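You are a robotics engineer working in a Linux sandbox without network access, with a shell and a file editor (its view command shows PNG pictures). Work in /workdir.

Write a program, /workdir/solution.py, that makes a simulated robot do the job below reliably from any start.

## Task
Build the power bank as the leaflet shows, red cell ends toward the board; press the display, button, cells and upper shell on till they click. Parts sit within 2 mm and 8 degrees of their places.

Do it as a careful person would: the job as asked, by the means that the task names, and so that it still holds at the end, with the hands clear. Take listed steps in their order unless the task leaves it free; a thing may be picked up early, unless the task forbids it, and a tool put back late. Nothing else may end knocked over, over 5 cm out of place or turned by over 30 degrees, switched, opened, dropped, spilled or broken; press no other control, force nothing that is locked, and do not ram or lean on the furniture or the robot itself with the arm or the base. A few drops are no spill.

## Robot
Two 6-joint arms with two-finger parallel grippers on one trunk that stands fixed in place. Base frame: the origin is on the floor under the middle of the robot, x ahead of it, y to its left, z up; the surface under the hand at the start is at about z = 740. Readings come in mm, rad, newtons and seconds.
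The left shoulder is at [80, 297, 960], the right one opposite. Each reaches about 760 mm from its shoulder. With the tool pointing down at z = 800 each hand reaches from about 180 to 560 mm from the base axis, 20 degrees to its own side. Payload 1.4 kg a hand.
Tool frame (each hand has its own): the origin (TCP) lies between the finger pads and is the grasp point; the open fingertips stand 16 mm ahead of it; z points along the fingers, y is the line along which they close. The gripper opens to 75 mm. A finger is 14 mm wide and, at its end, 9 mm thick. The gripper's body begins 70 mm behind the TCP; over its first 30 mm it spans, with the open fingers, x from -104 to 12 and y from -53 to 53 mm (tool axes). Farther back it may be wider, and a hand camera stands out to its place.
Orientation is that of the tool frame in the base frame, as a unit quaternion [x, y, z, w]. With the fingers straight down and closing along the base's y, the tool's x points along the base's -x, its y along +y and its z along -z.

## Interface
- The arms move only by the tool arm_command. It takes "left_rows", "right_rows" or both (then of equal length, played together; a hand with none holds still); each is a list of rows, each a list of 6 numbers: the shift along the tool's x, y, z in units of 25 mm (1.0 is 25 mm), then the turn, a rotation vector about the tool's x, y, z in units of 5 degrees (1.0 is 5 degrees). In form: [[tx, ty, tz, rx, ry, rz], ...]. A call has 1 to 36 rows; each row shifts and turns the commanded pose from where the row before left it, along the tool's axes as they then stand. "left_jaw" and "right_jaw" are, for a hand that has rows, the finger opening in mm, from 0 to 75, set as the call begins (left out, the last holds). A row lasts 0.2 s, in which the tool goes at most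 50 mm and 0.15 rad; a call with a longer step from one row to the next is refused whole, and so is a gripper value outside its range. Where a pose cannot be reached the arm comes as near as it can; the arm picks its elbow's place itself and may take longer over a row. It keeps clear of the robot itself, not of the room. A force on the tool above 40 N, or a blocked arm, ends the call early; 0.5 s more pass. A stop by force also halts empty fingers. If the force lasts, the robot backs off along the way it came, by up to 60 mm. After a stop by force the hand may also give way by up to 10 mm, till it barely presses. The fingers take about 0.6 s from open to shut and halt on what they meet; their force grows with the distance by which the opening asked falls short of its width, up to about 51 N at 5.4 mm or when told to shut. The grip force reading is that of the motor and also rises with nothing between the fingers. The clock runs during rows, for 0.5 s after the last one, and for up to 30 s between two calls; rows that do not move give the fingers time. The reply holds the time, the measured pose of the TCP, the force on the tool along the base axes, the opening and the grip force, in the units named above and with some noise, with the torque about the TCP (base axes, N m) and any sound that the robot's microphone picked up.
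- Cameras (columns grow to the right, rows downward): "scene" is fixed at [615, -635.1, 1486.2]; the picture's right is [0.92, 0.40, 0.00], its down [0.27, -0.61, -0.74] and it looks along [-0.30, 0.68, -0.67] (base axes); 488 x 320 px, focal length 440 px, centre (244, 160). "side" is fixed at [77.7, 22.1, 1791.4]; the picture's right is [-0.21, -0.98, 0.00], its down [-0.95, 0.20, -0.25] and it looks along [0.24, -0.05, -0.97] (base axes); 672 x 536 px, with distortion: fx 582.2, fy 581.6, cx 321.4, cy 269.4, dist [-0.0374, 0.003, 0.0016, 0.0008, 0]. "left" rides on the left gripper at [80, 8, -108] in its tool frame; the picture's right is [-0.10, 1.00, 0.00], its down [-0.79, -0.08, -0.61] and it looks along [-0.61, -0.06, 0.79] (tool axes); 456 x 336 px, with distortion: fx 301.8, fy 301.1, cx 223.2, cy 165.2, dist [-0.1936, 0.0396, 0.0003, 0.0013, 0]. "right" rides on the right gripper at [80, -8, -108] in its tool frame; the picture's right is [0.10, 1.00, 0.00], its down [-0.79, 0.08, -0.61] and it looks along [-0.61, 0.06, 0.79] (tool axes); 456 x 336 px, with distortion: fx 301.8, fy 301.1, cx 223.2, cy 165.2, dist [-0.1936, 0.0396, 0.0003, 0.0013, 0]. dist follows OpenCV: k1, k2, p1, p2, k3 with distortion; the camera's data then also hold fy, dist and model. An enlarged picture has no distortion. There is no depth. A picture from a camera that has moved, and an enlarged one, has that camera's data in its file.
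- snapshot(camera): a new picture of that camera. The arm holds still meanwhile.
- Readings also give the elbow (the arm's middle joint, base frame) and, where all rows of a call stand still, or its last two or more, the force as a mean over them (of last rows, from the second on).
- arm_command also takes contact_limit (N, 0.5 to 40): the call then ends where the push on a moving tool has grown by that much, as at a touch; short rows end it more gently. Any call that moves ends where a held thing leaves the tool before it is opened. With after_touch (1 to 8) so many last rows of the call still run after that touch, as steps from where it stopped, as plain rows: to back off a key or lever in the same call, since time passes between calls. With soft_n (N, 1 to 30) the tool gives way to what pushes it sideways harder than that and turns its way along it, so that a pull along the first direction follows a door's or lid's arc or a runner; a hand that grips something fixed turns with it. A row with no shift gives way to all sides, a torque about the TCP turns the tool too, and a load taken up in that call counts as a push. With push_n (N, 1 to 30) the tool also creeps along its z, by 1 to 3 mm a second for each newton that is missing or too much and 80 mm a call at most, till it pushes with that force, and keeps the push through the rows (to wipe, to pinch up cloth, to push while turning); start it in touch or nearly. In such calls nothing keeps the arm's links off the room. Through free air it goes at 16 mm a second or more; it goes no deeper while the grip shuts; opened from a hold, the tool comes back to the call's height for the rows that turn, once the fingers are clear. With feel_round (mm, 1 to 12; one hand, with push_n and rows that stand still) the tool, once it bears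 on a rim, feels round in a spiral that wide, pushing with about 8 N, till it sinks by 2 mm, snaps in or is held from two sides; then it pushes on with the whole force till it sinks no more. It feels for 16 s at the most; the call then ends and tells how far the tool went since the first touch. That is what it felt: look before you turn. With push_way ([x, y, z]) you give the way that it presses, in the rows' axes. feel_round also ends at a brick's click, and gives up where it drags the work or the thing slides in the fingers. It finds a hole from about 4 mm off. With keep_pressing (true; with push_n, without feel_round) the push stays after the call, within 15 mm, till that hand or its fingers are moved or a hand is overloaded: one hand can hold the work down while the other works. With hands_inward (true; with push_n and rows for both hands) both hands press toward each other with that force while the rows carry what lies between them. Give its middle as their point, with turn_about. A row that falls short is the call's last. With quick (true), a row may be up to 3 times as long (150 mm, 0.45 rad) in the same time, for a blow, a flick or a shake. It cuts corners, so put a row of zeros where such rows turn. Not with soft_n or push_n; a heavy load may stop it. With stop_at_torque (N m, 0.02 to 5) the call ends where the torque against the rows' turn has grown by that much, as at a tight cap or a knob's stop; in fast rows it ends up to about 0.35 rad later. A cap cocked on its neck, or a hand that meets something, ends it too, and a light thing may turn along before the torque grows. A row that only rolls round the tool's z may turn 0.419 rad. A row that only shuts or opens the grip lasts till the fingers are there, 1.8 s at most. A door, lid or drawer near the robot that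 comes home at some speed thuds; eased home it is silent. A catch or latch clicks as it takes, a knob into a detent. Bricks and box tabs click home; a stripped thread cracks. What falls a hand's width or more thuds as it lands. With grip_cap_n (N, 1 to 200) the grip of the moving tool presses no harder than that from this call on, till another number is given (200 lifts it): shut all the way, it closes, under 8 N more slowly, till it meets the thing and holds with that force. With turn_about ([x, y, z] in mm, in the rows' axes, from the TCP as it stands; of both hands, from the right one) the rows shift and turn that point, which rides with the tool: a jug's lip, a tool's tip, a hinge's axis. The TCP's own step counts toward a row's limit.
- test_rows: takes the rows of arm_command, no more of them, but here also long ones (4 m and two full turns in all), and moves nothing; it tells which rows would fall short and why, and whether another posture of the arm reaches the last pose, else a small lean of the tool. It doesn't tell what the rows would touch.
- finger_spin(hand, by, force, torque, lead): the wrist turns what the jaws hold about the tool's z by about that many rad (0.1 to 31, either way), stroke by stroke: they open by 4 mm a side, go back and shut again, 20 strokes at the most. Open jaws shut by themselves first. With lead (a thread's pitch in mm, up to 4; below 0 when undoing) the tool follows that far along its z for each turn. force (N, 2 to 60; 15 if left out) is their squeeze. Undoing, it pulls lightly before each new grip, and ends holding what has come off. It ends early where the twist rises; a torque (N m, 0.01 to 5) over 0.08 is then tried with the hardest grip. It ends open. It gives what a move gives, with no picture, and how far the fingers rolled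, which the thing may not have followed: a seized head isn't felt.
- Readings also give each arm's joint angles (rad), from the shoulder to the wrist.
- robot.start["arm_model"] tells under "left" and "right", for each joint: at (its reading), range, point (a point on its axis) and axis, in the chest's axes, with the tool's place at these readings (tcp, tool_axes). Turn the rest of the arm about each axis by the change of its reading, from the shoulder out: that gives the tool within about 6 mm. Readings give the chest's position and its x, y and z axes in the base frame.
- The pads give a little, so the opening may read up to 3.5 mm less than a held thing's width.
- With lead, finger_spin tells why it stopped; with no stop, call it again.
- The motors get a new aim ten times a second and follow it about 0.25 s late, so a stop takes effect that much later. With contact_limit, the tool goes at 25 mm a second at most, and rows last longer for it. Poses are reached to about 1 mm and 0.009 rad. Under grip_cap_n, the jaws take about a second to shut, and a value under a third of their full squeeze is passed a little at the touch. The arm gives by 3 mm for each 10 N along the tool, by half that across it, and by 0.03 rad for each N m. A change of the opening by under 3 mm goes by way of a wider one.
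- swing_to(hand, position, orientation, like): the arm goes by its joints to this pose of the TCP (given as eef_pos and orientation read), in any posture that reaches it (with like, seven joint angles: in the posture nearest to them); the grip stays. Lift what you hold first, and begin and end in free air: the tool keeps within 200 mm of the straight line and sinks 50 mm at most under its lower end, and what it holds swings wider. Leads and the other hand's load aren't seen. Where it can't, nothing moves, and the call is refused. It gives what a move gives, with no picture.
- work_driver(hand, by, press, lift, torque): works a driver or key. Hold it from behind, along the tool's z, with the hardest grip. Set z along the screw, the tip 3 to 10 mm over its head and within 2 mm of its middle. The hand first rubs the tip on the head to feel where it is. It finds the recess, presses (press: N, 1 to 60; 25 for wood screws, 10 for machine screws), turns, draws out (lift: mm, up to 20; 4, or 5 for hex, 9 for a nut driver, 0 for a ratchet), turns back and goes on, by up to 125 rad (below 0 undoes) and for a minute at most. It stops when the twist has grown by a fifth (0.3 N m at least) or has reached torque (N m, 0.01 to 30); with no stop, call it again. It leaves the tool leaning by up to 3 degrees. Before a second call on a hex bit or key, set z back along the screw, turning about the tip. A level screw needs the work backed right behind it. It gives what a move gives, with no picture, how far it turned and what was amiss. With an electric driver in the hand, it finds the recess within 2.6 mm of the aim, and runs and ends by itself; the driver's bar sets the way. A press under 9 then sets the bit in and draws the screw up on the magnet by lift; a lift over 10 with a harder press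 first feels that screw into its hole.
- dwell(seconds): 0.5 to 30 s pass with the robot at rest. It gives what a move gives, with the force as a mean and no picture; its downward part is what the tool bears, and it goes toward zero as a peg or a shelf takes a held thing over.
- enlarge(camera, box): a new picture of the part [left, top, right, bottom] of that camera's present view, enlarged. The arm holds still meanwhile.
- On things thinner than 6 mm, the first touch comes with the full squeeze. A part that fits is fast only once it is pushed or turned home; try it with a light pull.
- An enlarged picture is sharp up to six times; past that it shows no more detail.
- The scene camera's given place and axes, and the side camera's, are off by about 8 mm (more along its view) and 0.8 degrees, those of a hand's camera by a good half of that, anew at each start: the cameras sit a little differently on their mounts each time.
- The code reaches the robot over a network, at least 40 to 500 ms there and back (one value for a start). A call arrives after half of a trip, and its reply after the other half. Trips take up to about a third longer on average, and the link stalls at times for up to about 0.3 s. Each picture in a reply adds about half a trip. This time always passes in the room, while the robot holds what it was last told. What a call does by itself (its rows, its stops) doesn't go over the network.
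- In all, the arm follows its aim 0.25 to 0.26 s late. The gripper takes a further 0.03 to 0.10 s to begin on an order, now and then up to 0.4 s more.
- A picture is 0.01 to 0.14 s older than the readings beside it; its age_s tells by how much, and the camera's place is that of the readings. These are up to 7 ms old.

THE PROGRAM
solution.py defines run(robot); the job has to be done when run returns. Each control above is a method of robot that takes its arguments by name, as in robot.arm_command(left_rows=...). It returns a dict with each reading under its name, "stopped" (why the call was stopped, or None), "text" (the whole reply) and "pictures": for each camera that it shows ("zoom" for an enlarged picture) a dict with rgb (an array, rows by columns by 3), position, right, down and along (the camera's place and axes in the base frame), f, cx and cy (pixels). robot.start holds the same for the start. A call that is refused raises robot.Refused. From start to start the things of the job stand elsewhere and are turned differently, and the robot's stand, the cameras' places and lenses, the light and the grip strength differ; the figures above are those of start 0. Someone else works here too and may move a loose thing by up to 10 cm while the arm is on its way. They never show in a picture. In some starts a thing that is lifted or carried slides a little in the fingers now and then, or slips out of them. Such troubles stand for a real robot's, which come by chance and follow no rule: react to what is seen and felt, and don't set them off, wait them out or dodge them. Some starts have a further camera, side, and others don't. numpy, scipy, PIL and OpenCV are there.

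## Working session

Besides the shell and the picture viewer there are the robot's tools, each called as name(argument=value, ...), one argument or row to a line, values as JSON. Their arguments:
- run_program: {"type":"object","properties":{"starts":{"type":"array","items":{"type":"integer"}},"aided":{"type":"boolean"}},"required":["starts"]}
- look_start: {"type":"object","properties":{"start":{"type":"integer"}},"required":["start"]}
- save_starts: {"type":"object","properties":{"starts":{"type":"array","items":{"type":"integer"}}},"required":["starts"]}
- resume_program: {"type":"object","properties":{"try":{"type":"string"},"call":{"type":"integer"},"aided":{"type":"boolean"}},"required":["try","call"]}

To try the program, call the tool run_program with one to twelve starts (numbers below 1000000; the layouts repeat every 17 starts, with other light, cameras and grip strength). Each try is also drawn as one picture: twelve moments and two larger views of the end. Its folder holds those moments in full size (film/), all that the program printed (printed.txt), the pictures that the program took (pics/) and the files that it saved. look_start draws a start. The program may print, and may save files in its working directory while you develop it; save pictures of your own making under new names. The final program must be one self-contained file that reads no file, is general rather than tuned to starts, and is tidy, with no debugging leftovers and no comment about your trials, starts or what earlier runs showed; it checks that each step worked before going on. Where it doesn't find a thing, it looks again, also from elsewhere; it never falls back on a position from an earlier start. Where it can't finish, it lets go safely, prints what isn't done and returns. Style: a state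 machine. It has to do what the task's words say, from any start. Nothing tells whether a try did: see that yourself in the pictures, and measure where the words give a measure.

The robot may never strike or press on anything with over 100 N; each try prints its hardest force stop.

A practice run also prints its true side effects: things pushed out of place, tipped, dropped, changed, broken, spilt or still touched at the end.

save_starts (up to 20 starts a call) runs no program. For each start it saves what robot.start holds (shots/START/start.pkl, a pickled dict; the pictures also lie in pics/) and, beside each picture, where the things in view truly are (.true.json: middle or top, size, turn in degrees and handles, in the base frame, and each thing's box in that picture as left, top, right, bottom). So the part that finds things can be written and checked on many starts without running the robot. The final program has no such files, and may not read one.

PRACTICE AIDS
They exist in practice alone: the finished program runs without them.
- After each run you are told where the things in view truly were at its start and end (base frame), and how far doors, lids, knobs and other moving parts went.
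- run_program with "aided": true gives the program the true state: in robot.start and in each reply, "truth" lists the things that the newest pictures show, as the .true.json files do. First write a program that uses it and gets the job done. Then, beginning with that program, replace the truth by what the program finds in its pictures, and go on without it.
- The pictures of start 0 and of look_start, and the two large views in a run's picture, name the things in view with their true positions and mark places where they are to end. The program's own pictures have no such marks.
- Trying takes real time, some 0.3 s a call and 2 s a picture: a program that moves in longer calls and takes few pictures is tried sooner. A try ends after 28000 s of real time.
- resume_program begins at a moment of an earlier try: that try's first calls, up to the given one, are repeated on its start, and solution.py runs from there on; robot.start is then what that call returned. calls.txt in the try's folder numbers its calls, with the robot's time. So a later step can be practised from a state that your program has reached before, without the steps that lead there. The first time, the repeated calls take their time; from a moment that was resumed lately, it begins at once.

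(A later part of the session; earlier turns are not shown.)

```bash
cd /workdir; cat src/80_plan.py src/70_room.py
```

```text
# ---------------------------------------------------------------------------
# Planning: which hand takes a part how, and whether it must be set down on the way
# ---------------------------------------------------------------------------

# With the fingertips on the bench, the heels touch it at one lean and the camera at another; each lies so far from them.
HEEL_LEAN, HEEL_REACH, CAMERA_LEAN, CAMERA_REACH = 22 * DEG, 54.0, 50 * DEG, 150.0
CARRY_HEIGHT = BENCH_TOP + 45
HOME = np.array([300.0, 0.0])
AWKWARD, FAIR, HOPELESS = 8.0, 15.0, 100.0


def workable(poses, width, floor):
    """Hand poses with their fingertips kept off the floor and their lean limited to suit, and what that costs."""
    lean = np.arctan2(-poses[:, 2, 0], -poses[:, 2, 2])
    slant = np.abs(poses[:, 2, 1])
    height = poses[:, 2, :3] @ FINGERTIP + poses[:, 2, 3] - slant * (width / 2 + FINGER_THICKNESS + 3) - floor - 0.8
    corner = FINGER_WIDTH / 2 * np.abs(np.sin(lean.clip(-HEEL_LEAN - 0.07, CAMERA_LEAN + 0.04)))
    room = np.clip(height, corner, 14)
    excess = lean - np.clip(lean, -HEEL_LEAN - room / HEEL_REACH, CAMERA_LEAN + room / CAMERA_REACH)
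    upright = np.tile(np.eye(4), (len(poses), 1, 1))
    upright[:, :3, :3] = Rotation.from_rotvec(np.outer(excess, Y)).as_matrix()
    poses = poses @ shift(*FINGERTIP) @ upright @ shift(*-FINGERTIP)
    rise = np.clip(corner - height, 0, None)
    poses[:, 2, 3] += rise
    fine = (np.abs(excess) < 13 * DEG) & (slant < 0.4) & (rise < corner + 2.5 * np.cos(lean))
    return poses, np.where(fine, rise / 6 + 3 * np.abs(excess), np.inf)


def sight_cost(arm, poses, points):
    """The cost of hand poses from which the robot's beam hides these points, or what is about them."""
    eyes = (poses @ arm.mount.value)[:, :3, 3]
    share = (BEAM.high[2] - points[..., 2]) / np.maximum(eyes[:, 2] - points[..., 2], 1)
    return np.clip(BEAM.high[0] + 6 - points[..., 0] - share.clip(0, 1) * (eyes - points)[:, 0], 0, None)


def rough_grasps(thing, arm):
    """Grasps for where the hand can only just get to a part: far out, or close by the robot's beam. They are not square
    to the part, which turns as the fingers shut.

    The fingertips should go some way past its widest place, or it may be squeezed out ahead of them. Where they
    cannot, a long, thin part can still be caught by its nearest corner.
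    """
    T, points = thing.pose(), thing.points()
    bearing, tall = heading(thing.middle() - SHOULDER * (1, arm.sign, 1)), np.ptp(points[:, 2])
    depths, grasps = (6, 9, 13, 20) + (0,) * (thing.kind.spin is None), []
    for yaw, lean, depth in itertools.product(np.arange(-36, 37, 6), np.array([-26, 30, 42, 50, 55]) * DEG, depths):
        frame, sine = turn(Z, (bearing if lean > 0 else math.pi) + yaw * DEG), abs(math.sin(lean))
        x, y, z = apply(inv(frame), points).T
        across = (y.min() + y.max()) / 2
        widest = x[np.abs(y - across) > np.ptp(y) / 2 - 0.3].min()
        front = min(widest + depth, x.mean() + 12) if depth else x.min() + 9
        height = max(min(8 + 4 * (lean > CAMERA_LEAN + 0.05), 0.7 * tall), FINGER_WIDTH / 2 * sine + 1)
        corner = min((tall - 2 - height) / sine, FINGER_WIDTH / 2) * math.cos(lean)
        tips = hand_pose((front - corner, across, z.min() + height), math.pi * (lean < 0), lean)
        G = inv(T) @ frame @ tips @ shift(*-FINGERTIP)
        skew = math.acos(min(np.abs(G[:3, 1]).max(), 1))
        risk = 500 / depth ** 2 if depth else 30 - min(np.ptp(y) / 4, x.mean() - x.min())
        grasps.append(Grasp(G, np.ptp(y), False, 5 * skew + risk + max(np.ptp(y) - 60, 0) / 2, True))
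    return grasps


@dataclass
class Move:
    thing: Thing
    arm: Arm
    grasp: Grasp
    origin: np.ndarray      # the part's pose where it is taken, turned in the way that goes with the grasp
    direct: bool            # whether it goes into the shell without being set down
    cost: float
    hover: float = 0.0      # how far over the grasp the hand lines up
    width: float = 0.0      # the opening at which the fingers took hold


class Planner:
    def __init__(self, world, room):
        self.world, self.room = world, room
        self.failures = []      # arms, poses in which they did not get on, and how much that tells against like poses

    def clearance(self, *without):
        return Clearance(self.room, [thing for thing in self.world.things if thing.known and thing not in without
                                     and thing.carrier not in (*without, *self.world.arms)])

    def hand_costs(self, clearance, arm, poses, width):
        """The cost of hand poses, which is the higher the more they are like those that have failed."""
        costs = 1 + clearance.cost(arm, poses, width)
        for T, price in ((T, price) for by, T, price in self.failures if by is arm):
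            near = np.linalg.norm(poses[:, :2, 3] - T[:2, 3], axis=1) < 20
            costs += price * near * np.exp(7 * ((poses[:, :3, :3] * T[:3, :3]).sum((1, 2)) - 3))
        return costs

    def grasp_costs(self, clearance, kind, grasps, rests):
        """For each pose of a part at rest, each arm and each grasp: the cost of that hand pose."""
        floors = np.array([apply(T, kind.shape.points)[:, 2].min() for T in rests])
        costs = np.full((len(rests), 2, len(grasps)), np.inf)
        for number, grasp in enumerate(grasps):
            poses, cost = workable(rests @ grasp.G, grasp.width, floors)
            some = np.flatnonzero(np.isfinite(cost))
            hovering = shift(z=14) @ poses[some]
            for side, arm in enumerate(self.world.arms if len(some) else ()):
                costs[some, side, number] = (cost[some] + grasp.cost * (not grasp.fits)
                                             + sight_cost(arm, hovering, (poses[some] @ shift(*FINGERTIP))[:, :3, 3])
                                             + self.hand_costs(clearance, arm, poses[some], grasp.width))
        return costs

    def seat_costs(self, clearance, grasps, seats):
        """As grasp_costs, for putting a part into its seat."""
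        costs = np.full((len(seats), 2, len(grasps)), np.inf)
        for number, grasp in enumerate(grasps):
            for side, arm in enumerate(self.world.arms if grasp.fits else ()):
                costs[:, side, number] = grasp.cost + self.hand_costs(clearance, arm, seats @ grasp.G, grasp.width)
        return costs

    def resting_places(self, clearance, kind, faces):
        """Poses in which a part could be set down on bare bench, at places spread about the middle."""
        taken = np.float32(~self.room.bench | (clearance.wide > BENCH_TOP))
        crowded = np.float32(cv2.dilate(clearance.tops, disc(36)) > 0)
        half = math.ceil(kind.shape.reach / GRID) + 1
        places = []
        for face, yaw in itertools.product(faces, np.arange(0, 360, 15 if kind.shape.reach > 50 else 30)):
            T = kind.resting(face, (0, 0, 0), yaw * DEG)
            foot = np.zeros((2 * half + 1,) * 2, np.float32)
            cv2.fillConvexPoly(foot, np.int32(np.rint(outline_of(apply(T, kind.shape.points))[:, ::-1] / GRID)) + half, 1)
            free = (cv2.filter2D(taken, -1, foot) < 0.5) & (MAP_CELLS[..., 0] > 220)
            fits, crowding = MAP_CELLS[free], cv2.filter2D(crowded, -1, foot / foot.sum())[free]
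            for wish in itertools.product((290, 370, 440), (-200, -70, 70, 200)) if len(fits) else ():
                places.append(shift(*fits[(np.linalg.norm(fits - wish, axis=1) + 200 * crowding).argmin()], BENCH_TOP) @ T)
        return np.unique(np.reshape(places, (-1, 4, 4)), axis=0)

    def can_seat(self, arm, hand, width):
        """Whether an arm can take this pose over the shell."""
        loads = self.world.riders(arm)
        return self.clearance(self.world.shell, *loads).cost(arm, hand[None], width)[0] < HOPELESS / 2

    def shell_costs(self, poses, steps):
        """For poses of the lower shell: the cost of the hardest of these steps."""
        clearance = Clearance(self.room, [])
        return np.max([self.seat_costs(clearance, kind.grasps, poses @ seat).min((1, 2)) for kind, seat in steps], 0)

    def plan(self, things, steps):
        """The first move on the cheapest way to bring one of these parts into its seat; it may be to move another away.

        For the lower shell: to a place at which all the steps can be done.
        """
        kind, grasps = things[0].kind, things[0].kind.grasps
        move = self.cheapest(things, steps, grasps)
        for thing in things if move.cost > FAIR and kind.shape.reach < 50 else ():
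            rough = [grasp for arm in self.world.arms for grasp in rough_grasps(thing, arm)]
            costs = self.grasp_costs(self.clearance(thing), kind, rough, thing.pose()[None]).min((0, 1))
            more = kind.grasps + [rough[k] for k in np.argsort(costs)[:8]]
            if (other := self.cheapest([thing], steps, more)).cost <= move.cost:
                move, grasps = other, more
        return move if move.cost < FAIR else self.make_room(move, steps, grasps)

    def make_room(self, move, steps, grasps):
        """The move that takes away a part which is in the way of this move, or else this move."""
        def pick_cost(*without):
            return self.grasp_costs(self.clearance(thing, *without), thing.kind, grasps, origins).min()

        thing = move.thing
        origins = thing.pose() @ np.array(thing.kind.turns)
        near = [other for other in self.world.riders(None)
                if other is not thing and distance(other.pose(), thing.pose()) < 200 and not self.world.lying_on(other)]
        other = min(near, key=pick_cost, default=thing)
        if pick_cost(other) < pick_cost() - 8:
            return min(move, self.removal(other, steps), key=lambda move: move.cost)
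        return move

    def removal(self, thing, steps):
        """The move that sets a part down elsewhere, till its turn comes."""
        return self.cheapest([thing], steps, thing.kind.grasps, False)

    def ways(self, things, steps, grasps):
        """For a part that is held, by each arm and in each grasp: the costs of seating it at once, and of going on by
        way of each of some resting places; and those places."""
        kind, shell = things[0].kind, self.world.shell
        upright = all(kind.face_down(thing.pose()) is kind.faces[0] for thing in things)
        clearance = self.clearance(*things[:1] if len(things) == 1 else ())
        places = self.resting_places(clearance, kind, kind.faces[:1] if upright else kind.faces)
        costs = self.grasp_costs(clearance, kind, grasps, places) + 1
        if kind is LOWER:
            finish, resting = np.full(costs.shape[1:], np.inf), 5 * self.shell_costs(places, steps)
        else:
            seat = shell.pose() @ next(seat for fitted, seat in steps if fitted is kind)
            finish = self.seat_costs(self.clearance(shell, *things), grasps, seat[None])[0]
            resting = np.full(len(places), np.inf)
        for _ in range(4):
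            held = np.minimum(finish, (costs + resting[:, None, None]).min(0, initial=np.inf))
            resting = np.minimum(resting, (costs + held).min((1, 2)))
        return finish, costs + resting[:, None, None], places

    def cheapest(self, things, steps, grasps, due=True):
        finish, onward, _ = self.ways(things, steps, grasps)
        finish = np.where(due, finish, np.inf)
        held, moves = np.minimum(finish, onward.min(0, initial=np.inf)), []
        for thing in things:
            origins = thing.pose() @ np.array(thing.kind.turns)
            total = held + self.grasp_costs(self.clearance(thing), thing.kind, grasps, origins)
            alike, side, number = np.unravel_index(total.argmin(), total.shape)
            moves.append(Move(thing, self.world.arms[side], grasps[number], origins[alike],
                              bool(finish[side, number] <= held[side, number] < np.inf), total.min()))
        return min(moves, key=lambda move: move.cost)

    def place_for(self, move, steps):
        """Where best to set down the part that is held; where it came from, if nothing else will do."""
        thing = move.thing
        present = Grasp(inv(thing.node.value), move.width, False, HOPELESS)
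        _, onward, places = self.ways([thing], steps, thing.kind.grasps + [present])
        costs = onward[:, self.world.arms.index(move.arm), -1]
        return places[costs.argmin()] if np.isfinite(costs).any() else move.origin

    def view_of(self, point):
        """An arm, and a pose from which its camera shows all about a point, clear of the fingers."""
        clearance, views = self.clearance(), []
        for arm in self.world.arms:
            target = apply(arm.mount.value, (0, -60, 340))
            turns = [hand_pose((0, 0, 0), yaw * DEG, lean * DEG) for yaw in range(-90, 91, 15) for lean in range(-30, 31, 10)]
            poses = np.array([shift(*point) @ T @ shift(*-target) for T in turns])
            steepness = poses[:, 2, :3] @ unit(target - arm.mount.value[:3, 3])
            costs = (self.hand_costs(clearance, arm, poses, OPEN) + sight_cost(arm, poses, point - 20 * X)
                     + 8 * steepness + poses[:, 0, 0] + 10 * bool(self.world.riders(arm)))
            views.append((costs.min(), arm.side, arm, poses[costs.argmin()]))
        return min(views)[2:]

    def routes(self, arm, goal):
        """Ways from where a hand is to a goal, the best first: up, across by the joints, and down; some of them bowed."""
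        start, clearance = arm.pose(), self.clearance()
        load = np.vstack([finger_corners(arm.width), *(apply(thing.node.value, thing.kind.shape.corners)
                                                       for thing in self.world.riders(arm))])
        first, last = joints_for(start, arm.sign), joints_for(goal, arm.sign)
        shares = np.linspace(0, 1, 2 + int(np.abs((last - first) * (18, 14, 12, 10, 9, 9)).max()))
        level = np.array([tool_at(first + share * (last - first), arm.sign) for share in shares])
        lowest = (level[:, 2, :3] @ np.vstack([load, CAMERA_POINTS, BODY_POINTS]).T).min(1)
        level[:, 2, 3] = np.maximum(start[2, 3] + shares * (goal[2, 3] - start[2, 3]), CARRY_HEIGHT - lowest)
        bow = np.sqrt(np.sin(math.pi * shares).clip(0))
        homeward = HOME - level[:, :2, 3]
        homeward /= np.maximum(np.linalg.norm(homeward, axis=1, keepdims=True), 100)
        routes = []
        for pull, lift in itertools.product((0, 50, 110), (0, 60)):
            path = level.copy()
            path[:, :3, 3] += bow[:, None] * np.c_[pull * homeward, np.full(len(path), lift)]
            cost = clearance.body_cost(path, load) + np.minimum(arm.reach_cost(path), 3)
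            routes.append((cost.max() + cost.mean() + (pull + lift) / 100, len(routes), path))
        for _, _, path in sorted(routes):
            yield [T for A, B in zip([start, *path], [*path, goal]) for T in between(A, B)]


# ---------------------------------------------------------------------------
# The room about the hands: a map of heights
# ---------------------------------------------------------------------------

GRID = 2.0
HOVER = 7.0     # how far the hand keeps over what it is not to touch
MAP_X, MAP_Y = np.arange(0, 900, GRID), np.arange(-640, 640, GRID)
MAP_CELLS = np.stack(np.meshgrid(MAP_X, MAP_Y, indexing="ij"), -1)
BEAM_FRONT, BEAM_TOP, TRUNK_FRONT, COLUMN_RADIUS, COLUMN_TOP = 172.0, 880.0, 70.0, 90.0, 1050.0


def cells_of(points):
    rows = np.clip(((points[..., 0] - MAP_X[0]) / GRID + 0.5).astype(np.int32), 0, len(MAP_X) - 1)
    return rows, np.clip(((points[..., 1] - MAP_Y[0]) / GRID + 0.5).astype(np.int32), 0, len(MAP_Y) - 1)


def disc(radius):
    return cv2.getStructuringElement(cv2.MORPH_ELLIPSE, (2 * round(radius / GRID) + 1,) * 2)


def largest_outline(mask):
    """The convex outline of the largest patch in a mask."""
    outlines = cv2.findContours(mask, cv2.RETR_EXTERNAL, cv2.CHAIN_APPROX_SIMPLE)[0]
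    return cv2.convexHull(max(outlines, key=cv2.contourArea, default=np.zeros((1, 1, 2), np.int32)))


def finger_points(width):
    """Points on both fingers' faces, close together at the tips."""
    points = []
    for z in (16, 12, 8, 3, -5, -24, -52):
        back = np.interp(z, (-52, HEEL[2], 3, 13), (-66, HEEL[0], -16, -FINGER_WIDTH / 2))
        thick = np.interp(z, (-66, -14), (31, FINGER_THICKNESS))
        for x in np.linspace(back, FINGER_WIDTH / 2, 4 if z > 0 else 8):
            points += [(x, sign * (width / 2 + y), z) for sign in (1, -1) for y in (0, thick)]
    return np.array(points)


def finger_corners(width):
    """The outer corners of the fingers' tips and roots."""
    return np.vstack([box(0, both(FINGER_WIDTH / 2), both(width / 2 + FINGER_THICKNESS), FINGERTIP[2:])[1],
                      box(0, (-66, FINGER_WIDTH / 2), both(width / 2 + 31), (-52,))[1]])


def opening(T, least, most):
    """The widest opening between these two at which the fingers keep clear of the robot's beam."""
    widths = np.linspace(min(most, OPEN), min(least, OPEN), 12)
    return next((width for width in widths if apply(T, finger_corners(width))[:, 0].min() > BEAM_FRONT + 10), widths[-1])


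BODY_POINTS = np.array([(x, y, z) for z in (-70, -100, -170) for x in np.linspace(-104, 12, 6)
                        for y in np.linspace(-53, 53, 5) if z == -70 or x in (-104, 12) or abs(y) == 53])
CAMERA_POINTS = np.vstack([apply(camera_mount(sign), box(0, both(13), both(13), (-24, 1))[1]) for sign in (1, -1)])


class Room:
    """Where the hand cameras have seen bare bench or mat. All else behind it or beyond its far edges counts as tall."""

    def __init__(self):
        self.views, self.drawn = [], False
        self.bench, self.beneath = np.zeros((2, *MAP_CELLS.shape[:2]), bool)
        self.ground = np.full(MAP_CELLS.shape[:2], BENCH_TOP, np.float32)
        self.mat = np.zeros_like(self.ground)
        self.inside = np.full(MAP_CELLS.shape[:2], -100, np.float32)

    def add(self, arm, picture):
        """Keeps a picture, with the readings from which its camera's pose follows."""
        label = np.select([picture.covered(robot_shapes(arm), 9), picture.suits(BENCH) > 0.1, picture.suits(MAT) > 0.1], [0, 1, 2])
        self.views.append((arm, arm.joints, picture, np.uint8(label)))

    def draw(self, things):
        """Draws the map anew. What lies under these things counts as bench."""
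        self.beneath |= Clearance(self, things).wide > BENCH_TOP + MAT_THICKNESS
        cells = np.dstack([MAP_CELLS, np.full(MAP_CELLS.shape[:2], BENCH_TOP)])
        seen = np.zeros((3, *MAP_CELLS.shape[:2]), bool)
        for arm, joints, picture, label in self.views:
            picture.eye = arm.pose_at(joints) @ arm.mount.value
            found = cv2.remap(label, np.float32(picture.project(cells)), None, cv2.INTER_NEAREST)
            seen |= found == np.arange(3)[:, None, None]
        bench, mat = (cv2.morphologyEx(np.uint8(mask), cv2.MORPH_OPEN, disc(8)) for mask in seen[1:])
        mat = cv2.fillConvexPoly(np.zeros_like(mat), largest_outline(cv2.morphologyEx(mat, cv2.MORPH_CLOSE, disc(16))), 1)
        free = cv2.morphologyEx(bench | mat, cv2.MORPH_CLOSE, disc(44))
        under = self.beneath & cv2.fillConvexPoly(np.zeros_like(free), largest_outline(free), 1)
        bench, free = bench | under, free | under
        behind = free[cells_of(MAP_CELLS * np.linspace(0.3, 1, 40)[:, None, None, None])].any(0)
        corners = MAP_CELLS[tuple(cv2.approxPolyDP(largest_outline(free), 3, True)[:, 0].T[::-1])]
        for a, b in zip(corners, np.roll(corners, 1, 0)):
            outward = np.array([b[1] - a[1], a[0] - b[0]])
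            outward *= np.sign(outward @ (a - corners.mean(0)))
            if np.linalg.norm(outward) > 80 and outward @ a > 0:
                behind |= MAP_CELLS @ outward > a @ outward
        tall = cv2.morphologyEx(np.uint8(behind & (free == 0)), cv2.MORPH_OPEN, disc(16))
        self.inside = GRID * (cv2.distanceTransform(tall, cv2.DIST_L2, 5) - cv2.distanceTransform(1 - tall, cv2.DIST_L2, 5))
        self.drawn = True
        self.bench = (cv2.erode(bench, disc(8)) > 0) & (cv2.dilate(mat, disc(8)) == 0) & (cv2.erode(free, disc(24)) > 0)
        self.ground = np.float32(BENCH_TOP + MAT_THICKNESS * cv2.erode(mat, disc(6)))
        self.mat = np.float32((BENCH_TOP + MAT_THICKNESS) * cv2.dilate(mat, disc(4)))


class Clearance:
    """Rates hand poses against the room and some things in it."""

    def __init__(self, room, things):
        self.room = room
        tops, solids = np.zeros_like(room.ground), []
        for thing in things:
            T = thing.pose()
            solids += [apply(T, points) for _, points in thing.kind.solids]
        for points in sorted(solids, key=lambda points: points[:, 2].max()):
            cv2.fillConvexPoly(tops, cv2.convexHull(np.stack(cells_of(points)[::-1], -1)), points[:, 2].max())
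        self.tops, self.near, self.about = tops, cv2.dilate(tops, disc(2)), cv2.dilate(tops, disc(8))
        self.wide = np.maximum(cv2.dilate(tops, disc(12)) + HOVER, room.ground)

    def body_cost(self, poses, load):
        """The cost of how near the gripper's body, its camera and a load come to the bench, the robot and tall things.

        Tall things may lean back, as a card that stands there does, so a high point may reach over them at a price.
        """
        points = np.vstack([CAMERA_POINTS, BODY_POINTS, load]) @ poses[:, :3, :3].transpose(0, 2, 1) + poses[:, None, :3, 3]
        where, height = cells_of(points), points[..., 2] - BENCH_TOP
        inside = self.room.inside[where]
        low = (points[..., 2] - self.wide[where])[:, :points.shape[1] - len(load)].min(1)
        fouls = np.maximum((inside - 0.33 * height + 8).max(1), 1 - low)
        x, y, z = np.moveaxis(points, -1, 0)
        column = np.maximum(COLUMN_RADIUS - np.hypot(x - SHOULDER[0], np.abs(y) - SHOULDER[1]), TRUNK_FRONT - x)
        robot = np.maximum(np.minimum(BEAM_FRONT - x, BEAM_TOP - z), np.minimum(column, COLUMN_TOP - z)).max(1)
        fouls = np.maximum(fouls, robot)
        return (np.where(fouls > 0, 50 + fouls, 0) + np.clip(inside.max(1) + 25, 0, None) / 15
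                + np.clip(3 - low / 4, 0, 3) + np.clip(4 + robot / 5, 0, 4))

    def finger_cost(self, poses, width):
        """The cost of how near the fingers come to other things while they open from this width."""
        cost = 0.0
        for play, tops, margin, price in ((5, self.tops, 2, 8.0), (9, self.tops, 2, 3.0), (9, self.near, 2, 3.0),
                                          (16, self.about, 2, 0.5), (12, self.room.mat, -0.5, 2.0)):
            points = finger_points(min(width + play, OPEN)) @ poses[:, :3, :3].transpose(0, 2, 1) + poses[:, None, :3, 3]
            cost = cost + price * (points[..., 2] < tops[cells_of(points)] + margin).sum(1) ** 0.25
        return cost

    def play(self, T, width):
        """How much wider than a part the fingers can be on their way down to it."""
        for play, tops in ((18, self.about), (13, self.about), (9, self.near)):
            points = apply(T, np.vstack([finger_points(width + more) for more in (6, play + 2)]))
            if (points[:, 2] > tops[cells_of(points)] + 2).all():
                return play
        return 6

    def lift(self, T, width):
        """How far a hand has to rise from a pose to hover over all things, with its fingers at any opening up to this."""
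        points = apply(T, np.vstack([finger_points(opening) for opening in np.linspace(0, min(width, OPEN), 4)]))
        return float((self.wide[cells_of(points)] - points[:, 2]).max())

    def cost(self, arm, poses, width):
        cost = arm.reach_cost(poses) + 2 * (1 + poses[:, 2, 2])
        cost += arm.reach_cost(shift(z=20) @ poses) + np.minimum(arm.reach_cost(shift(z=50) @ poses), 3)
        some = np.flatnonzero(np.isfinite(cost))
        for part in np.array_split(some, 1 + len(some) // 2000):
            cost[part] += self.body_cost(poses[part], finger_corners(min(width + 18, OPEN))) + self.finger_cost(poses[part], width)
        return cost
```

View /workdir/tmp/a.png

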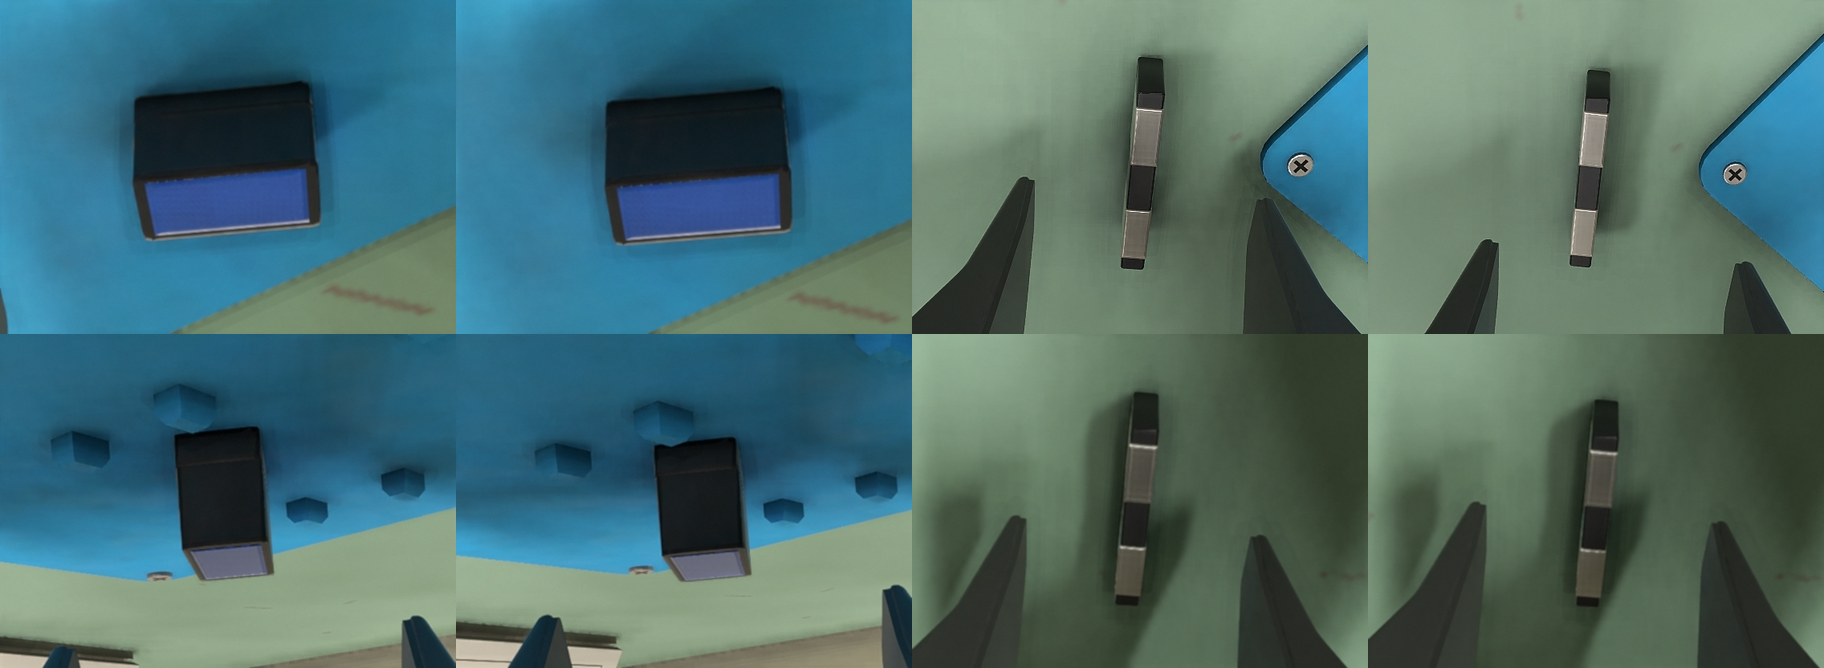

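```bash
cd /workdir; cat dev/ed.py; cat dev/hooks.py; cat dev/build.py; cat src/50_arm.py
```

```text
def sub(f,a,b,n=1):
    f='/workdir/src/'+f if '/' not in f else f
    s=open(f).read();assert s.count(a)>=1,(f,a);open(f,'w').write(s.replace(a,b) if n==0 else s.replace(a,b,n))
def cut(f,a,b,new):
    """replaces from the start of a up to the start of b"""
    f='/workdir/src/'+f if '/' not in f else f
    s=open(f).read();i=s.index(a);j=s.index(b,i+1) if b else len(s);open(f,'w').write(s[:i]+new+s[j:])
# ---- development hooks ----
import pickle, time, os, traceback
NAMES={'white lower shell':LOWER,'black contact bar':BAR,'yellow torch module':TORCH,'green charger board':BOARD,'blue charge display':DISPLAY,'red button cap':BUTTON,'purple cell':CELL,'grey upper shell':UPPER}
DEV=dict(calls=0,n=0,truth=[],log=[],replies=[],t0=time.time());NOTES=open('notes.txt','w')
def note(*a):
    def f(x):
        if isinstance(x,np.ndarray) and x.shape==(6,): return '[%.1f %.1f %.1f | %.1f %.1f %.1f]'%(*x[:3],*x[3:]/DEG)
        if isinstance(x,np.ndarray): return str(np.round(x,1).tolist())
        return '%.2f'%x if isinstance(x,float) else str(x)
    NOTES.write('%d %s\n'%(DEV['calls'],' '.join(map(f,a))));NOTES.flush()
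class Proxy:
    def __init__(s,robot): s.robot=robot;s.start=robot.start;s.Refused=robot.Refused;DEV['truth']=robot.start.get('truth',[])
    def __getattr__(s,name):
        def call(**k):
            if DEV['calls']>DEV.get('cap',1400): raise RuntimeError('call cap')
            try: r=getattr(s.robot,name)(**k)
            except s.Refused as e:
                DEV['calls']+=1;DEV['replies'].append(('refused',k,str(e)));note('REFUSED',name,str(e)[:200]);raise
            DEV['calls']+=1
            DEV['replies'].append((name,k,dict(r,pictures={c:{a:b for a,b in p.items() if a!='rgb'} for c,p in r.get('pictures',{}).items()})))
            if r.get('truth'):DEV['truth']=r['truth']
            extra=[l for l in r['text'].split('\n') if l and not l.startswith(('left_','right_','time_s','chest','left joints','right joints','truth','head pan','stops so far'))]
            if extra and name!='enlarge' and 'every row is in' not in r['text'] or any('heard' in l for l in extra):note('REPLY',r.get('stopped'),[l[:150] for l in extra])
            return r
        return call
def overlay(pic,items,others=(),text=''):
    im=np.clip(pic.rgb,0,255).astype('u1')
    for shape,T in items:
        o=find_outline(pic,shape,T,others)
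        if not len(o.points): continue
        off,cl=find_edges(pic,o,3)
        for p,a,c in zip(o.pixels,off,cl):
            cv2.circle(im,tuple(int(round(v*16)) for v in p),12,(0,255,0) if abs(a)<1.3 and c>.15 else (255,0,255),-1,cv2.LINE_AA,4)
    cv2.putText(im,text,(4,14),0,0.5,(255,255,0),1)
    return im
def save_overlay(picture,shape,T,others,name,text):
    DEV['n']+=1;cv2.imwrite('m%03d_%d_%s.jpg'%(DEV['calls'],DEV['n'],name[:3]),overlay(picture,[(shape,T)],others,'%d %s %s'%(DEV['calls'],name,text))[...,::-1])
def record(world,arm,thing,picture,fit,ok,what):
    DEV['log'].append(dict(call=DEV['calls'],what=what,kind=thing.kind.name,ok=ok,support=fit.support,side=arm.side,balance=arm.balance,f=picture.f,centre=picture.centre,eye=picture.eye,T=fit.T,width=arm.width,hand=arm.pose(),me=world.things.index(thing),
        seated=[world.things.index(t) for t in world.seated.values()],
        things=[(t.kind.name,t.pose(),'arm' if isinstance(t.carrier,Arm) else 'shell' if t.carrier else None) if t.known else None for t in world.things]))
_fit=fit_shape
def fit_shape(picture,shape,T,prior,spread,others=(),*a,**k):
    f=_fit(picture,shape,T,prior,spread,others,*a,**k);DEV['fit']=(f,shape,others,prior);DEV['fits']=DEV.get('fits',[])[-3:]+[f];return f
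_take=World.take_in
def take_in(self,arm,thing,picture,fit):
    f,shape,others,prior=DEV['fit']
    save_overlay(picture,shape,fit.T,others,thing.kind.name,'%.2f %d'%(fit.support,fit.count));record(self,arm,thing,picture,fit,True,'take')
    note('  see',thing.kind.name,fit.support,fit.count,twist(inv(prior)@fit.T))
    _take(self,arm,thing,picture,fit)
World.take_in=take_in
_measure=World.measure
def measure(self,arm,thing,picture,*a,**k):
    ok=_measure(self,arm,thing,picture,*a,**k)
    if not ok:
        f,shape,others,prior=DEV['fit'];f=max(DEV['fits'][-2:],key=lambda f:f.support)
        save_overlay(picture,shape,f.T,others,thing.kind.name,'FAIL %.2f %d'%(f.support,f.count));record(self,arm,thing,picture,f,False,'measure')
        note('UNSEEN',thing.kind.name,f.support,f.count,twist(inv(prior)@f.T))
    return ok
World.measure=measure
_rec=recognise
def recognise(picture,kind,shape,point,others,tumbled=False):
    m=_rec(picture,kind,shape,point,others,tumbled)
    note('  rec',kind.name+'*'*tumbled,m.sure(),float(m.likeness),m.fit.support,m.fit.count,float(m.in_view),apply(m.fit.T,shape.middle),kind.face_down(m.fit.T))
    if not m.sure() and m.likeness>-1: save_overlay(picture,shape,m.fit.T,others,kind.name,'NO %.2f %.2f'%(m.likeness,m.fit.support))
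    return m
_choose=Job.choose
def choose(self):
    if not DEV.get('listed') and self.room.drawn and not self.missing():
        DEV['listed']=True
        for t in self.world.things: note('THING',t.kind.name,*((t.middle(),heading(t.pose()[:3,0])/DEG,t.kind.face_down(t.pose())) if t.known else ['MISSING']))
        if DEV.get('survey_only'): return None
    return _choose(self)
Job.choose=choose
def run(robot):
    job=Job(Proxy(robot));DEV['job']=job
    try: job.run()
    except Exception: note(traceback.format_exc());print('CRASH',traceback.format_exc()[-300:])
    finally:
        for a in job.world.arms: note(a.side,'offsets',(a.offsets.value*1000).round().tolist(),'sag',a.sag.value*1000,'stand',a.stand.value)
        note('real time',time.time()-DEV['t0']);pickle.dump(DEV['log'],open('log.pkl','wb'));pickle.dump((robot.start,DEV['replies']),open('replies.pkl','wb'))
"""build.py [extra files]: src + dev models + extras -> solution.py"""
import glob,sys,json,os
def source(extras=()):
    out=''
    for f in sorted(glob.glob('/workdir/src/*.py')):
        if f.endswith('23_kinds.py') and not os.path.exists('/workdir/src/22_models.py'):
            out+=open('/workdir/dev/params.py').read()+'\nfor _k,_v in %r.items(): P[_k].update({a:b for a,b in _v.items() if a in P[_k]})\n'%json.load(open('/workdir/dev/P.json'))+open('/workdir/dev/kinds_dev.py').read()
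        out+=open(f).read()
    if extras is None: return ''.join(l for l in out.splitlines(True) if not l.strip().startswith('note('))
    for f in extras: out+='\n'+open(f).read()
    return out
if __name__=='__main__':
    s=source(sys.argv[1:] or None).rstrip('\n')+'\n';compile(s,'solution.py','exec');open('/workdir/solution.py','w').write(s)
# ---------------------------------------------------------------------------
# The arms. Joints: azimuth, shoulder, elbow, wrist pitch, wrist tilt, roll
# ---------------------------------------------------------------------------

SHOULDER = np.array([60.0, 300.0, 960.0])
SHOULDER_OUT, UPPER_ARM, FOREARM, FOREARM_BEND, WRIST_LINK = 20.0, 264.0, 252.2, 0.2402, 74.0
WRIST_IN_TOOL = np.array([-44.05, 0.0, -166.3])
JOINT_LOW = np.array([-2.4, -1.45, 0.55, -1.45, -1.4, -1.95])
JOINT_HIGH = np.array([2.4, 1.95, 2.95, 1.45, 1.4, 1.95])
USUAL_PLACE = (400.0, 300.0, 760.0)
EASY_ELBOW = 1.15     # an arm that is stretched farther is hard to steer
JOINT_DRAG = np.array([0, 0.013, 0.010, 0.010, 0, 0])
DITHER = np.array([0.02, 0, 0, 0, 0.035, 0.04])
PLAY = np.array([1.2, 1.2, 1.2, 0.005, 0.005, 0.005])
MOST_TRIM = np.array([10, 10, 14, 0.05, 0.05, 0.05])
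SETTLE_DROP = 25.0
CLEAR_HEIGHT = 870.0
OPEN = 75.0


def hand_pose(position, yaw=0.0, lean=0.0):
    """Fingers down and the camera toward the robot; a lean above zero points the fingers away from the camera."""
    return pose(position) @ turn(Z, yaw) @ turn(Y, math.pi - lean)


def tool_at(joints, sign):
    azimuth, shoulder, elbow, wrist, tilt, roll = joints.tolist()
    fore, pitch = shoulder + elbow - FOREARM_BEND, shoulder + elbow + wrist
    out = SHOULDER_OUT + UPPER_ARM * math.sin(shoulder) + FOREARM * math.sin(fore) + WRIST_LINK * math.sin(pitch)
    up = UPPER_ARM * math.cos(shoulder) + FOREARM * math.cos(fore) + WRIST_LINK * math.cos(pitch)
    axes = rot((0, 0, azimuth)) @ rot((0, pitch, 0)) @ rot((tilt, 0, 0)) @ rot((0, 0, roll))
    centre = SHOULDER * (1, sign, 1) + (out * math.cos(azimuth), out * math.sin(azimuth), up)
    return pose(centre - axes @ WRIST_IN_TOOL, axes)


def joints_for(T, sign, least_elbow=FOREARM_BEND):
    """The joints that bring the tool to a pose, or as near as the stretched arm comes; for one pose or many."""
    x, z = T[..., :3, 0], T[..., :3, 2]
    centre = T[..., :3, 3] + T[..., :3, :3] @ WRIST_IN_TOOL - SHOULDER * (1, sign, 1)
    azimuth = np.arctan2(centre[..., 1], centre[..., 0])
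    c, s = np.cos(azimuth), np.sin(azimuth)
    pitch = np.arctan2(z[..., 0] * c + z[..., 1] * s, z[..., 2]) % (2 * math.pi)
    tilt = np.arcsin(np.clip(z[..., 0] * s - z[..., 1] * c, -1, 1))
    out = np.hypot(centre[..., 0], centre[..., 1]) - SHOULDER_OUT - WRIST_LINK * np.sin(pitch)
    up = centre[..., 2] - WRIST_LINK * np.cos(pitch)
    bend = np.arccos(np.clip((out ** 2 + up ** 2 - UPPER_ARM ** 2 - FOREARM ** 2) / (2 * UPPER_ARM * FOREARM), -1, 1))
    bend = np.maximum(bend, least_elbow - FOREARM_BEND)
    shoulder = np.arctan2(out, up) - np.arctan2(FOREARM * np.sin(bend), UPPER_ARM + FOREARM * np.cos(bend))
    elbow = bend + FOREARM_BEND
    unrolled = np.stack([np.cos(pitch) * c, np.cos(pitch) * s, -np.sin(pitch)], -1)
    roll = np.arctan2((np.cross(unrolled, x) * z).sum(-1), (unrolled * x).sum(-1))
    return np.stack([azimuth, shoulder, elbow, pitch - shoulder - elbow, tilt, roll], -1)


def camera_mount(sign):
    position = np.array([80.0, 8.0 * sign, -108.0])
    along = unit(-4 * Z - position)
    right = unit(np.cross(along, Z))
    return pose(position, np.c_[right, np.cross(along, right), along])


def between(A, B, step=30.0, angle=0.12):
    """Poses on the straight way from A to B, B included."""
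    way, swing = B[:3, 3] - A[:3, 3], rotvec(inv(A) @ B)
    count = max(1, math.ceil(max(np.linalg.norm(way) / step, np.linalg.norm(swing) / angle)))
    return [pose(A[:3, 3] + way * k / count, A[:3, :3] @ rot(swing * k / count)) for k in range(1, count + 1)]


class Blocked(Exception):
    """A move was stopped on its way."""


class Arm:
    """One arm with its hand camera. Its methods take true poses; `command` is what the robot has been told."""

    def __init__(self, robot, belief, side):
        self.robot, self.belief, self.side = robot, belief, side
        self.sign = 1 if side == "left" else -1
        self.lens = robot.start["pictures"][side]
        self.size = np.array(np.shape(self.lens["rgb"])[1::-1])
        self.offsets = belief.add(np.zeros(6), [0.015, 0.018, 0.02, 0.05, 0.035, 0.045])
        self.sag = belief.add(np.zeros(4), [0.015, 0.02, 0.02, 0.025])
        # In front of the shoulder the tool is about where it is read, whatever the joints' offsets: the stand makes up for them.
        usual = joints_for(hand_pose(USUAL_PLACE), 1)
        self.stand = belief.add(-2 * Z, [2.5, 2.5, 4])
        belief.assign(self.stand, lambda: self.stand.value + (tool_at(usual, 1) - tool_at(usual + self.offsets.value, 1))[:3, 3])
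        self.play = belief.add(np.eye(4), PLAY)
        self.mount = belief.add(camera_mount(self.sign), [3.5, 3.5, 5, 0.005, 0.005, 0.005])
        self.balance = self.joints = self.angles = None
        self.trim = np.zeros(6)
        self.clicked = self.knows_fingers = False
        self.take(robot.start)
        self.command = tool_at(self.joints, self.sign)

    def take(self, reply):
        """Takes in a reply's readings. The farther the arm has gone, the less holds of what was known of its play."""
        self.angles = a = [float(angle) for angle in reply[self.side + "_joint angles"]]
        joints = np.array([-self.sign * a[0], a[1], a[3], a[4], self.sign * (math.pi / 2 - a[5]), -self.sign * a[6]])
        if self.joints is not None:
            keep = math.exp(-np.linalg.norm((joints - self.joints) * (4, 4, 3, 2, 2, 1)))
            self.play.value = untwist(keep * twist(self.play.value))
            self.belief.loosen(self.play, PLAY * math.sqrt(1.08 - keep ** 2), keep)
        self.joints, self.width, self.push = joints, reply[self.side + "_width"], reply[self.side + "_force"][2]
        self.listen(reply)

    def listen(self, reply):
        heard = " ".join(line for line in reply["text"].splitlines() if line.startswith("heard"))
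        self.clicked |= "snap" in heard or "click" in heard

    def bend(self, joints):
        """By how much the true joints differ from their readings."""
        _, shoulder, elbow, wrist, tilt, _ = joints.tolist()
        hand = 0.5 * math.sin(shoulder + elbow + wrist)
        fore = hand + 0.85 * math.sin(shoulder + elbow - FOREARM_BEND) - 0.7
        levers = np.array([fore + 0.9 * math.sin(shoulder) - 0.5, fore, hand, 0.3 * math.sin(tilt)])
        return self.offsets.value + np.r_[0, self.sag.value * levers, 0]

    def pose_at(self, joints):
        """The tool's true pose at these readings, but for the play."""
        return pose(self.stand.value) @ tool_at(joints + self.bend(joints), self.sign)

    def true_joints(self, poses):
        return joints_for(pose(-self.stand.value) @ poses, self.sign)

    def pose(self):
        return self.pose_at(self.joints) @ self.play.value

    def eye(self):
        return self.pose() @ self.mount.value

    def reach_cost(self, poses):
        """Low where the arm has room to move about these poses, endless where it cannot take them."""
        joints = self.true_joints(poses)
        readings = joints - self.offsets.value
        spare = np.minimum(readings - JOINT_LOW, JOINT_HIGH - readings).min(-1)
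        possible = (spare > 0) & (joints[..., 2] > JOINT_LOW[2]) & (poses[..., 1, 3] * self.sign > -140)
        stretch = np.clip((EASY_ELBOW - readings[..., 2]) / 0.16, 0, None)
        return np.where(possible, np.clip(1 - spare / 0.2, 0, 1) ** 2 + stretch ** 2, np.inf)

    def reading_for(self, T, sinking=0):
        """The read pose for a true one, with what friction takes while the tool sinks (1), rises (-1) or rests (0)."""
        joints = self.true_joints(T)
        drag = JOINT_DRAG * np.tanh((self.true_joints(shift(z=-1) @ T) - joints) / 4e-4)
        return tool_at(joints - self.bend(joints) + sinking * drag, self.sign)

    def aim(self, T, sinking=0, lead=None):
        """The command for a true pose."""
        lead = self.trim if lead is None else lead
        command = shift(*lead[:3]) @ self.reading_for(T, sinking) @ pose(rotation=rot(lead[3:]))
        low, high = JOINT_LOW - 0.04, JOINT_HIGH + 0.04
        return tool_at(np.clip(joints_for(command, self.sign, low[2]), low, high), self.sign)

    def gets_to(self, T):
        """Whether the joints' limits let the tool come within a little of a true pose."""
        return distance(self.pose_at(joints_for(self.aim(T, 0, np.zeros(6)), self.sign)), T) < 2.5

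    def lead(self):
        """How far the command lies ahead of the tool: a shift along the base's axes and a turn about the tool's."""
        read = self.reading_for(self.pose())
        return np.r_[self.command[:3, 3] - read[:3, 3], rotvec(inv(read) @ self.command)]

    def retrim(self, gain=1.0):
        """After settling, learns how far the command has to lie from where the tool is to be."""
        self.trim = np.clip(self.trim + gain * (self.lead() - self.trim), -MOST_TRIM, MOST_TRIM)

    def rows(self, commands):
        steps = [twist(inv(A) @ B) for A, B in zip([self.command, *commands], commands)]
        return {self.side + "_rows": (steps / np.repeat([25, 5 * DEG], 3)).tolist()}

    def can_follow(self, commands, onward=None):
        """Asks whether these commands are in reach and, with a pose to go on to, the way there and the swaying on it."""
        some = commands[::-1 - len(commands) // 30][::-1]
        for T in () if onward is None else (some[-1], self.aim(shift(z=SETTLE_DROP + 10) @ onward), self.aim(onward)):
            some += [tool_at(joints_for(T, self.sign) + sway * DITHER, self.sign) for sway in (-1, 1)]
        return "every row is in reach" in self.robot.test_rows(**self.rows(some))["text"]

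    def send(self, commands, **options):
        steps = []
        for T in commands:
            steps += between(steps[-1] if steps else self.command, T, 40, 0.145)
        for first in range(0, len(steps), 36):
            some = steps[first:first + 36]
            reply = self.robot.arm_command(**self.rows(some), **options)
            self.command = some[-1]
            self.take(reply)
            if reply["stopped"] or "out of reach" in reply["text"]:
                raise Blocked(f"the {self.side} arm was stopped: {reply['stopped'] or 'out of reach'}")

    def swing(self, T):
        """Goes to a pose in free air by the joints. The command, which drifts with the rows, is then known exactly again."""
        command = self.aim(T)
        self.take(self.robot.swing_to(hand=self.side, like=self.angles, position=command[:3, 3].tolist(),
                                      orientation=Rotation.from_matrix(command[:3, :3]).as_quat().tolist()))
        self.command = command

    def back_off(self):
        """After a stop, at which the robot has changed its command: gets clear and finds the command again."""
        outward = unit((self.pose()[:3, 3] - SHOULDER * (1, self.sign, 1)) * (1, 1, 0))
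        rise = np.clip(CLEAR_HEIGHT - self.pose()[2, 3], 0, 60)
        for way in (rise * Z, 30 * (X + Z), 30 * (outward + Z), 30 * (Z - outward), 40 * X):
            self.command = tool_at(self.joints, self.sign)
            with contextlib.suppress(Blocked):
                self.send([shift(*way * share) @ self.command for share in (0.1, 0.3, 0.6, 1, 1)])
            with contextlib.suppress(self.robot.Refused):
                return self.swing(self.pose())

    def settle(self, T):
        """Comes down onto a pose, swaying less and less, so that friction leaves the arm alike each time.

        Like all fine moves, it ends with the strain taken off the joints, which would else creep on.
        """
        rests = 1 - np.arange(25) / 24
        sinking = [joints_for(self.aim(shift(z=SETTLE_DROP * rest) @ T, 1), self.sign) for rest in rests]
        sways = [tool_at(joints + DITHER * rests[k] * (-1) ** (k // 2), self.sign) for k, joints in enumerate(sinking)]
        self.send(sways + 2 * sways[-1:] + [self.aim(T)])

    def move_by(self, way, step=2.5):
        """Goes on in a straight line from a settled pose."""
        here, lead = self.pose(), self.lead()
        goal = pose(way) @ here
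        path = [self.aim(T, -unit(way)[2], lead) for T in [here] + between(here, goal, step)]
        self.send(path + 2 * path[-1:] + [self.aim(goal, 0, lead)])

    def lower_to(self, height):
        """Goes down till the tool is at this height or something holds it back; gives the mm that are left."""
        top, sent = self.pose()[2, 3], 0.0
        friction = max(np.linalg.norm(self.pose()[:2, 3] - SHOULDER[:2] * (1, self.sign)) / 50, 8)
        while (left := self.pose()[2, 3] - height) > 0.8 and sent - (top - height - left) < friction:
            step = left - 2 if left > 6 else max(left, 1.5)
            self.move_by(-step * Z)
            sent += step
        return left

    def lift_to(self, height):
        """Goes straight up till the tool is at least at this height."""
        for _ in range(3):
            if (left := height - self.pose()[2, 3]) > 0:
                self.move_by((left + 6) * Z, 4)

    def press(self, force, lowest):
        """Pushes down till a click is heard, the force is reached or the tool has sunk too far; then eases off."""
        lead = self.lead()
        command = self.aim(self.pose(), 1, lead)
        for depth in np.arange(3, 3 * force, 3):
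            if self.clicked or self.push > force or self.pose()[2, 3] < lowest:
                break
            self.send([shift(z=-depth) @ command] * 2)
        self.send(between(self.command, self.aim(self.pose(), 0, lead), 8))

    def jaws(self, width, force=200):
        self.send([self.command], **{self.side + "_jaw": float(np.clip(width, 0, OPEN))}, grip_cap_n=force)

    def pixels(self, points):
        """Where points lie in the camera's own, distorted view, in shares of its width and height."""
        local = apply(inv(self.eye()), points)
        flat = np.clip(local[:, :2] / np.maximum(local[:, 2:], 20), -1, 1)
        square = (flat ** 2).sum(1, keepdims=True)
        k1, k2 = self.lens.get("dist", np.zeros(2))[:2]
        return ((self.lens["cx"], self.lens["cy"]) + self.lens["f"] * flat * (1 + k1 * square + k2 * square ** 2)) / self.size

    def picture(self, points=None, margin=0.0):
        """A new picture, enlarged so far that it just shows these points and so many mm about them."""
        middle, share = np.full(2, 0.5), 1.0
        if points is not None:
            pad = margin * self.lens["f"] / max(np.median(apply(inv(self.eye()), points)[:, 2]), 20) / self.size
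            low, high = np.clip(self.pixels(points).min(0) - pad, 0, 1), np.clip(self.pixels(points).max(0) + pad, 0, 1)
            share = max((high - low).max(), 0.2)
            middle = np.clip((low + high) / 2, share / 2, 1 - share / 2)
        frame = np.rint(np.r_[(middle - share / 2) * self.size, (middle + share / 2) * self.size]).astype(int)
        reply = self.robot.enlarge(camera=self.side, box=frame.tolist())
        self.listen(reply)
        data = reply["pictures"]["zoom"]
        if self.balance is None:
            self.balance = bench_tone(data["rgb"])
        return Picture(data, USUAL_BENCH_TONE if self.balance is None else self.balance, self.eye())
```

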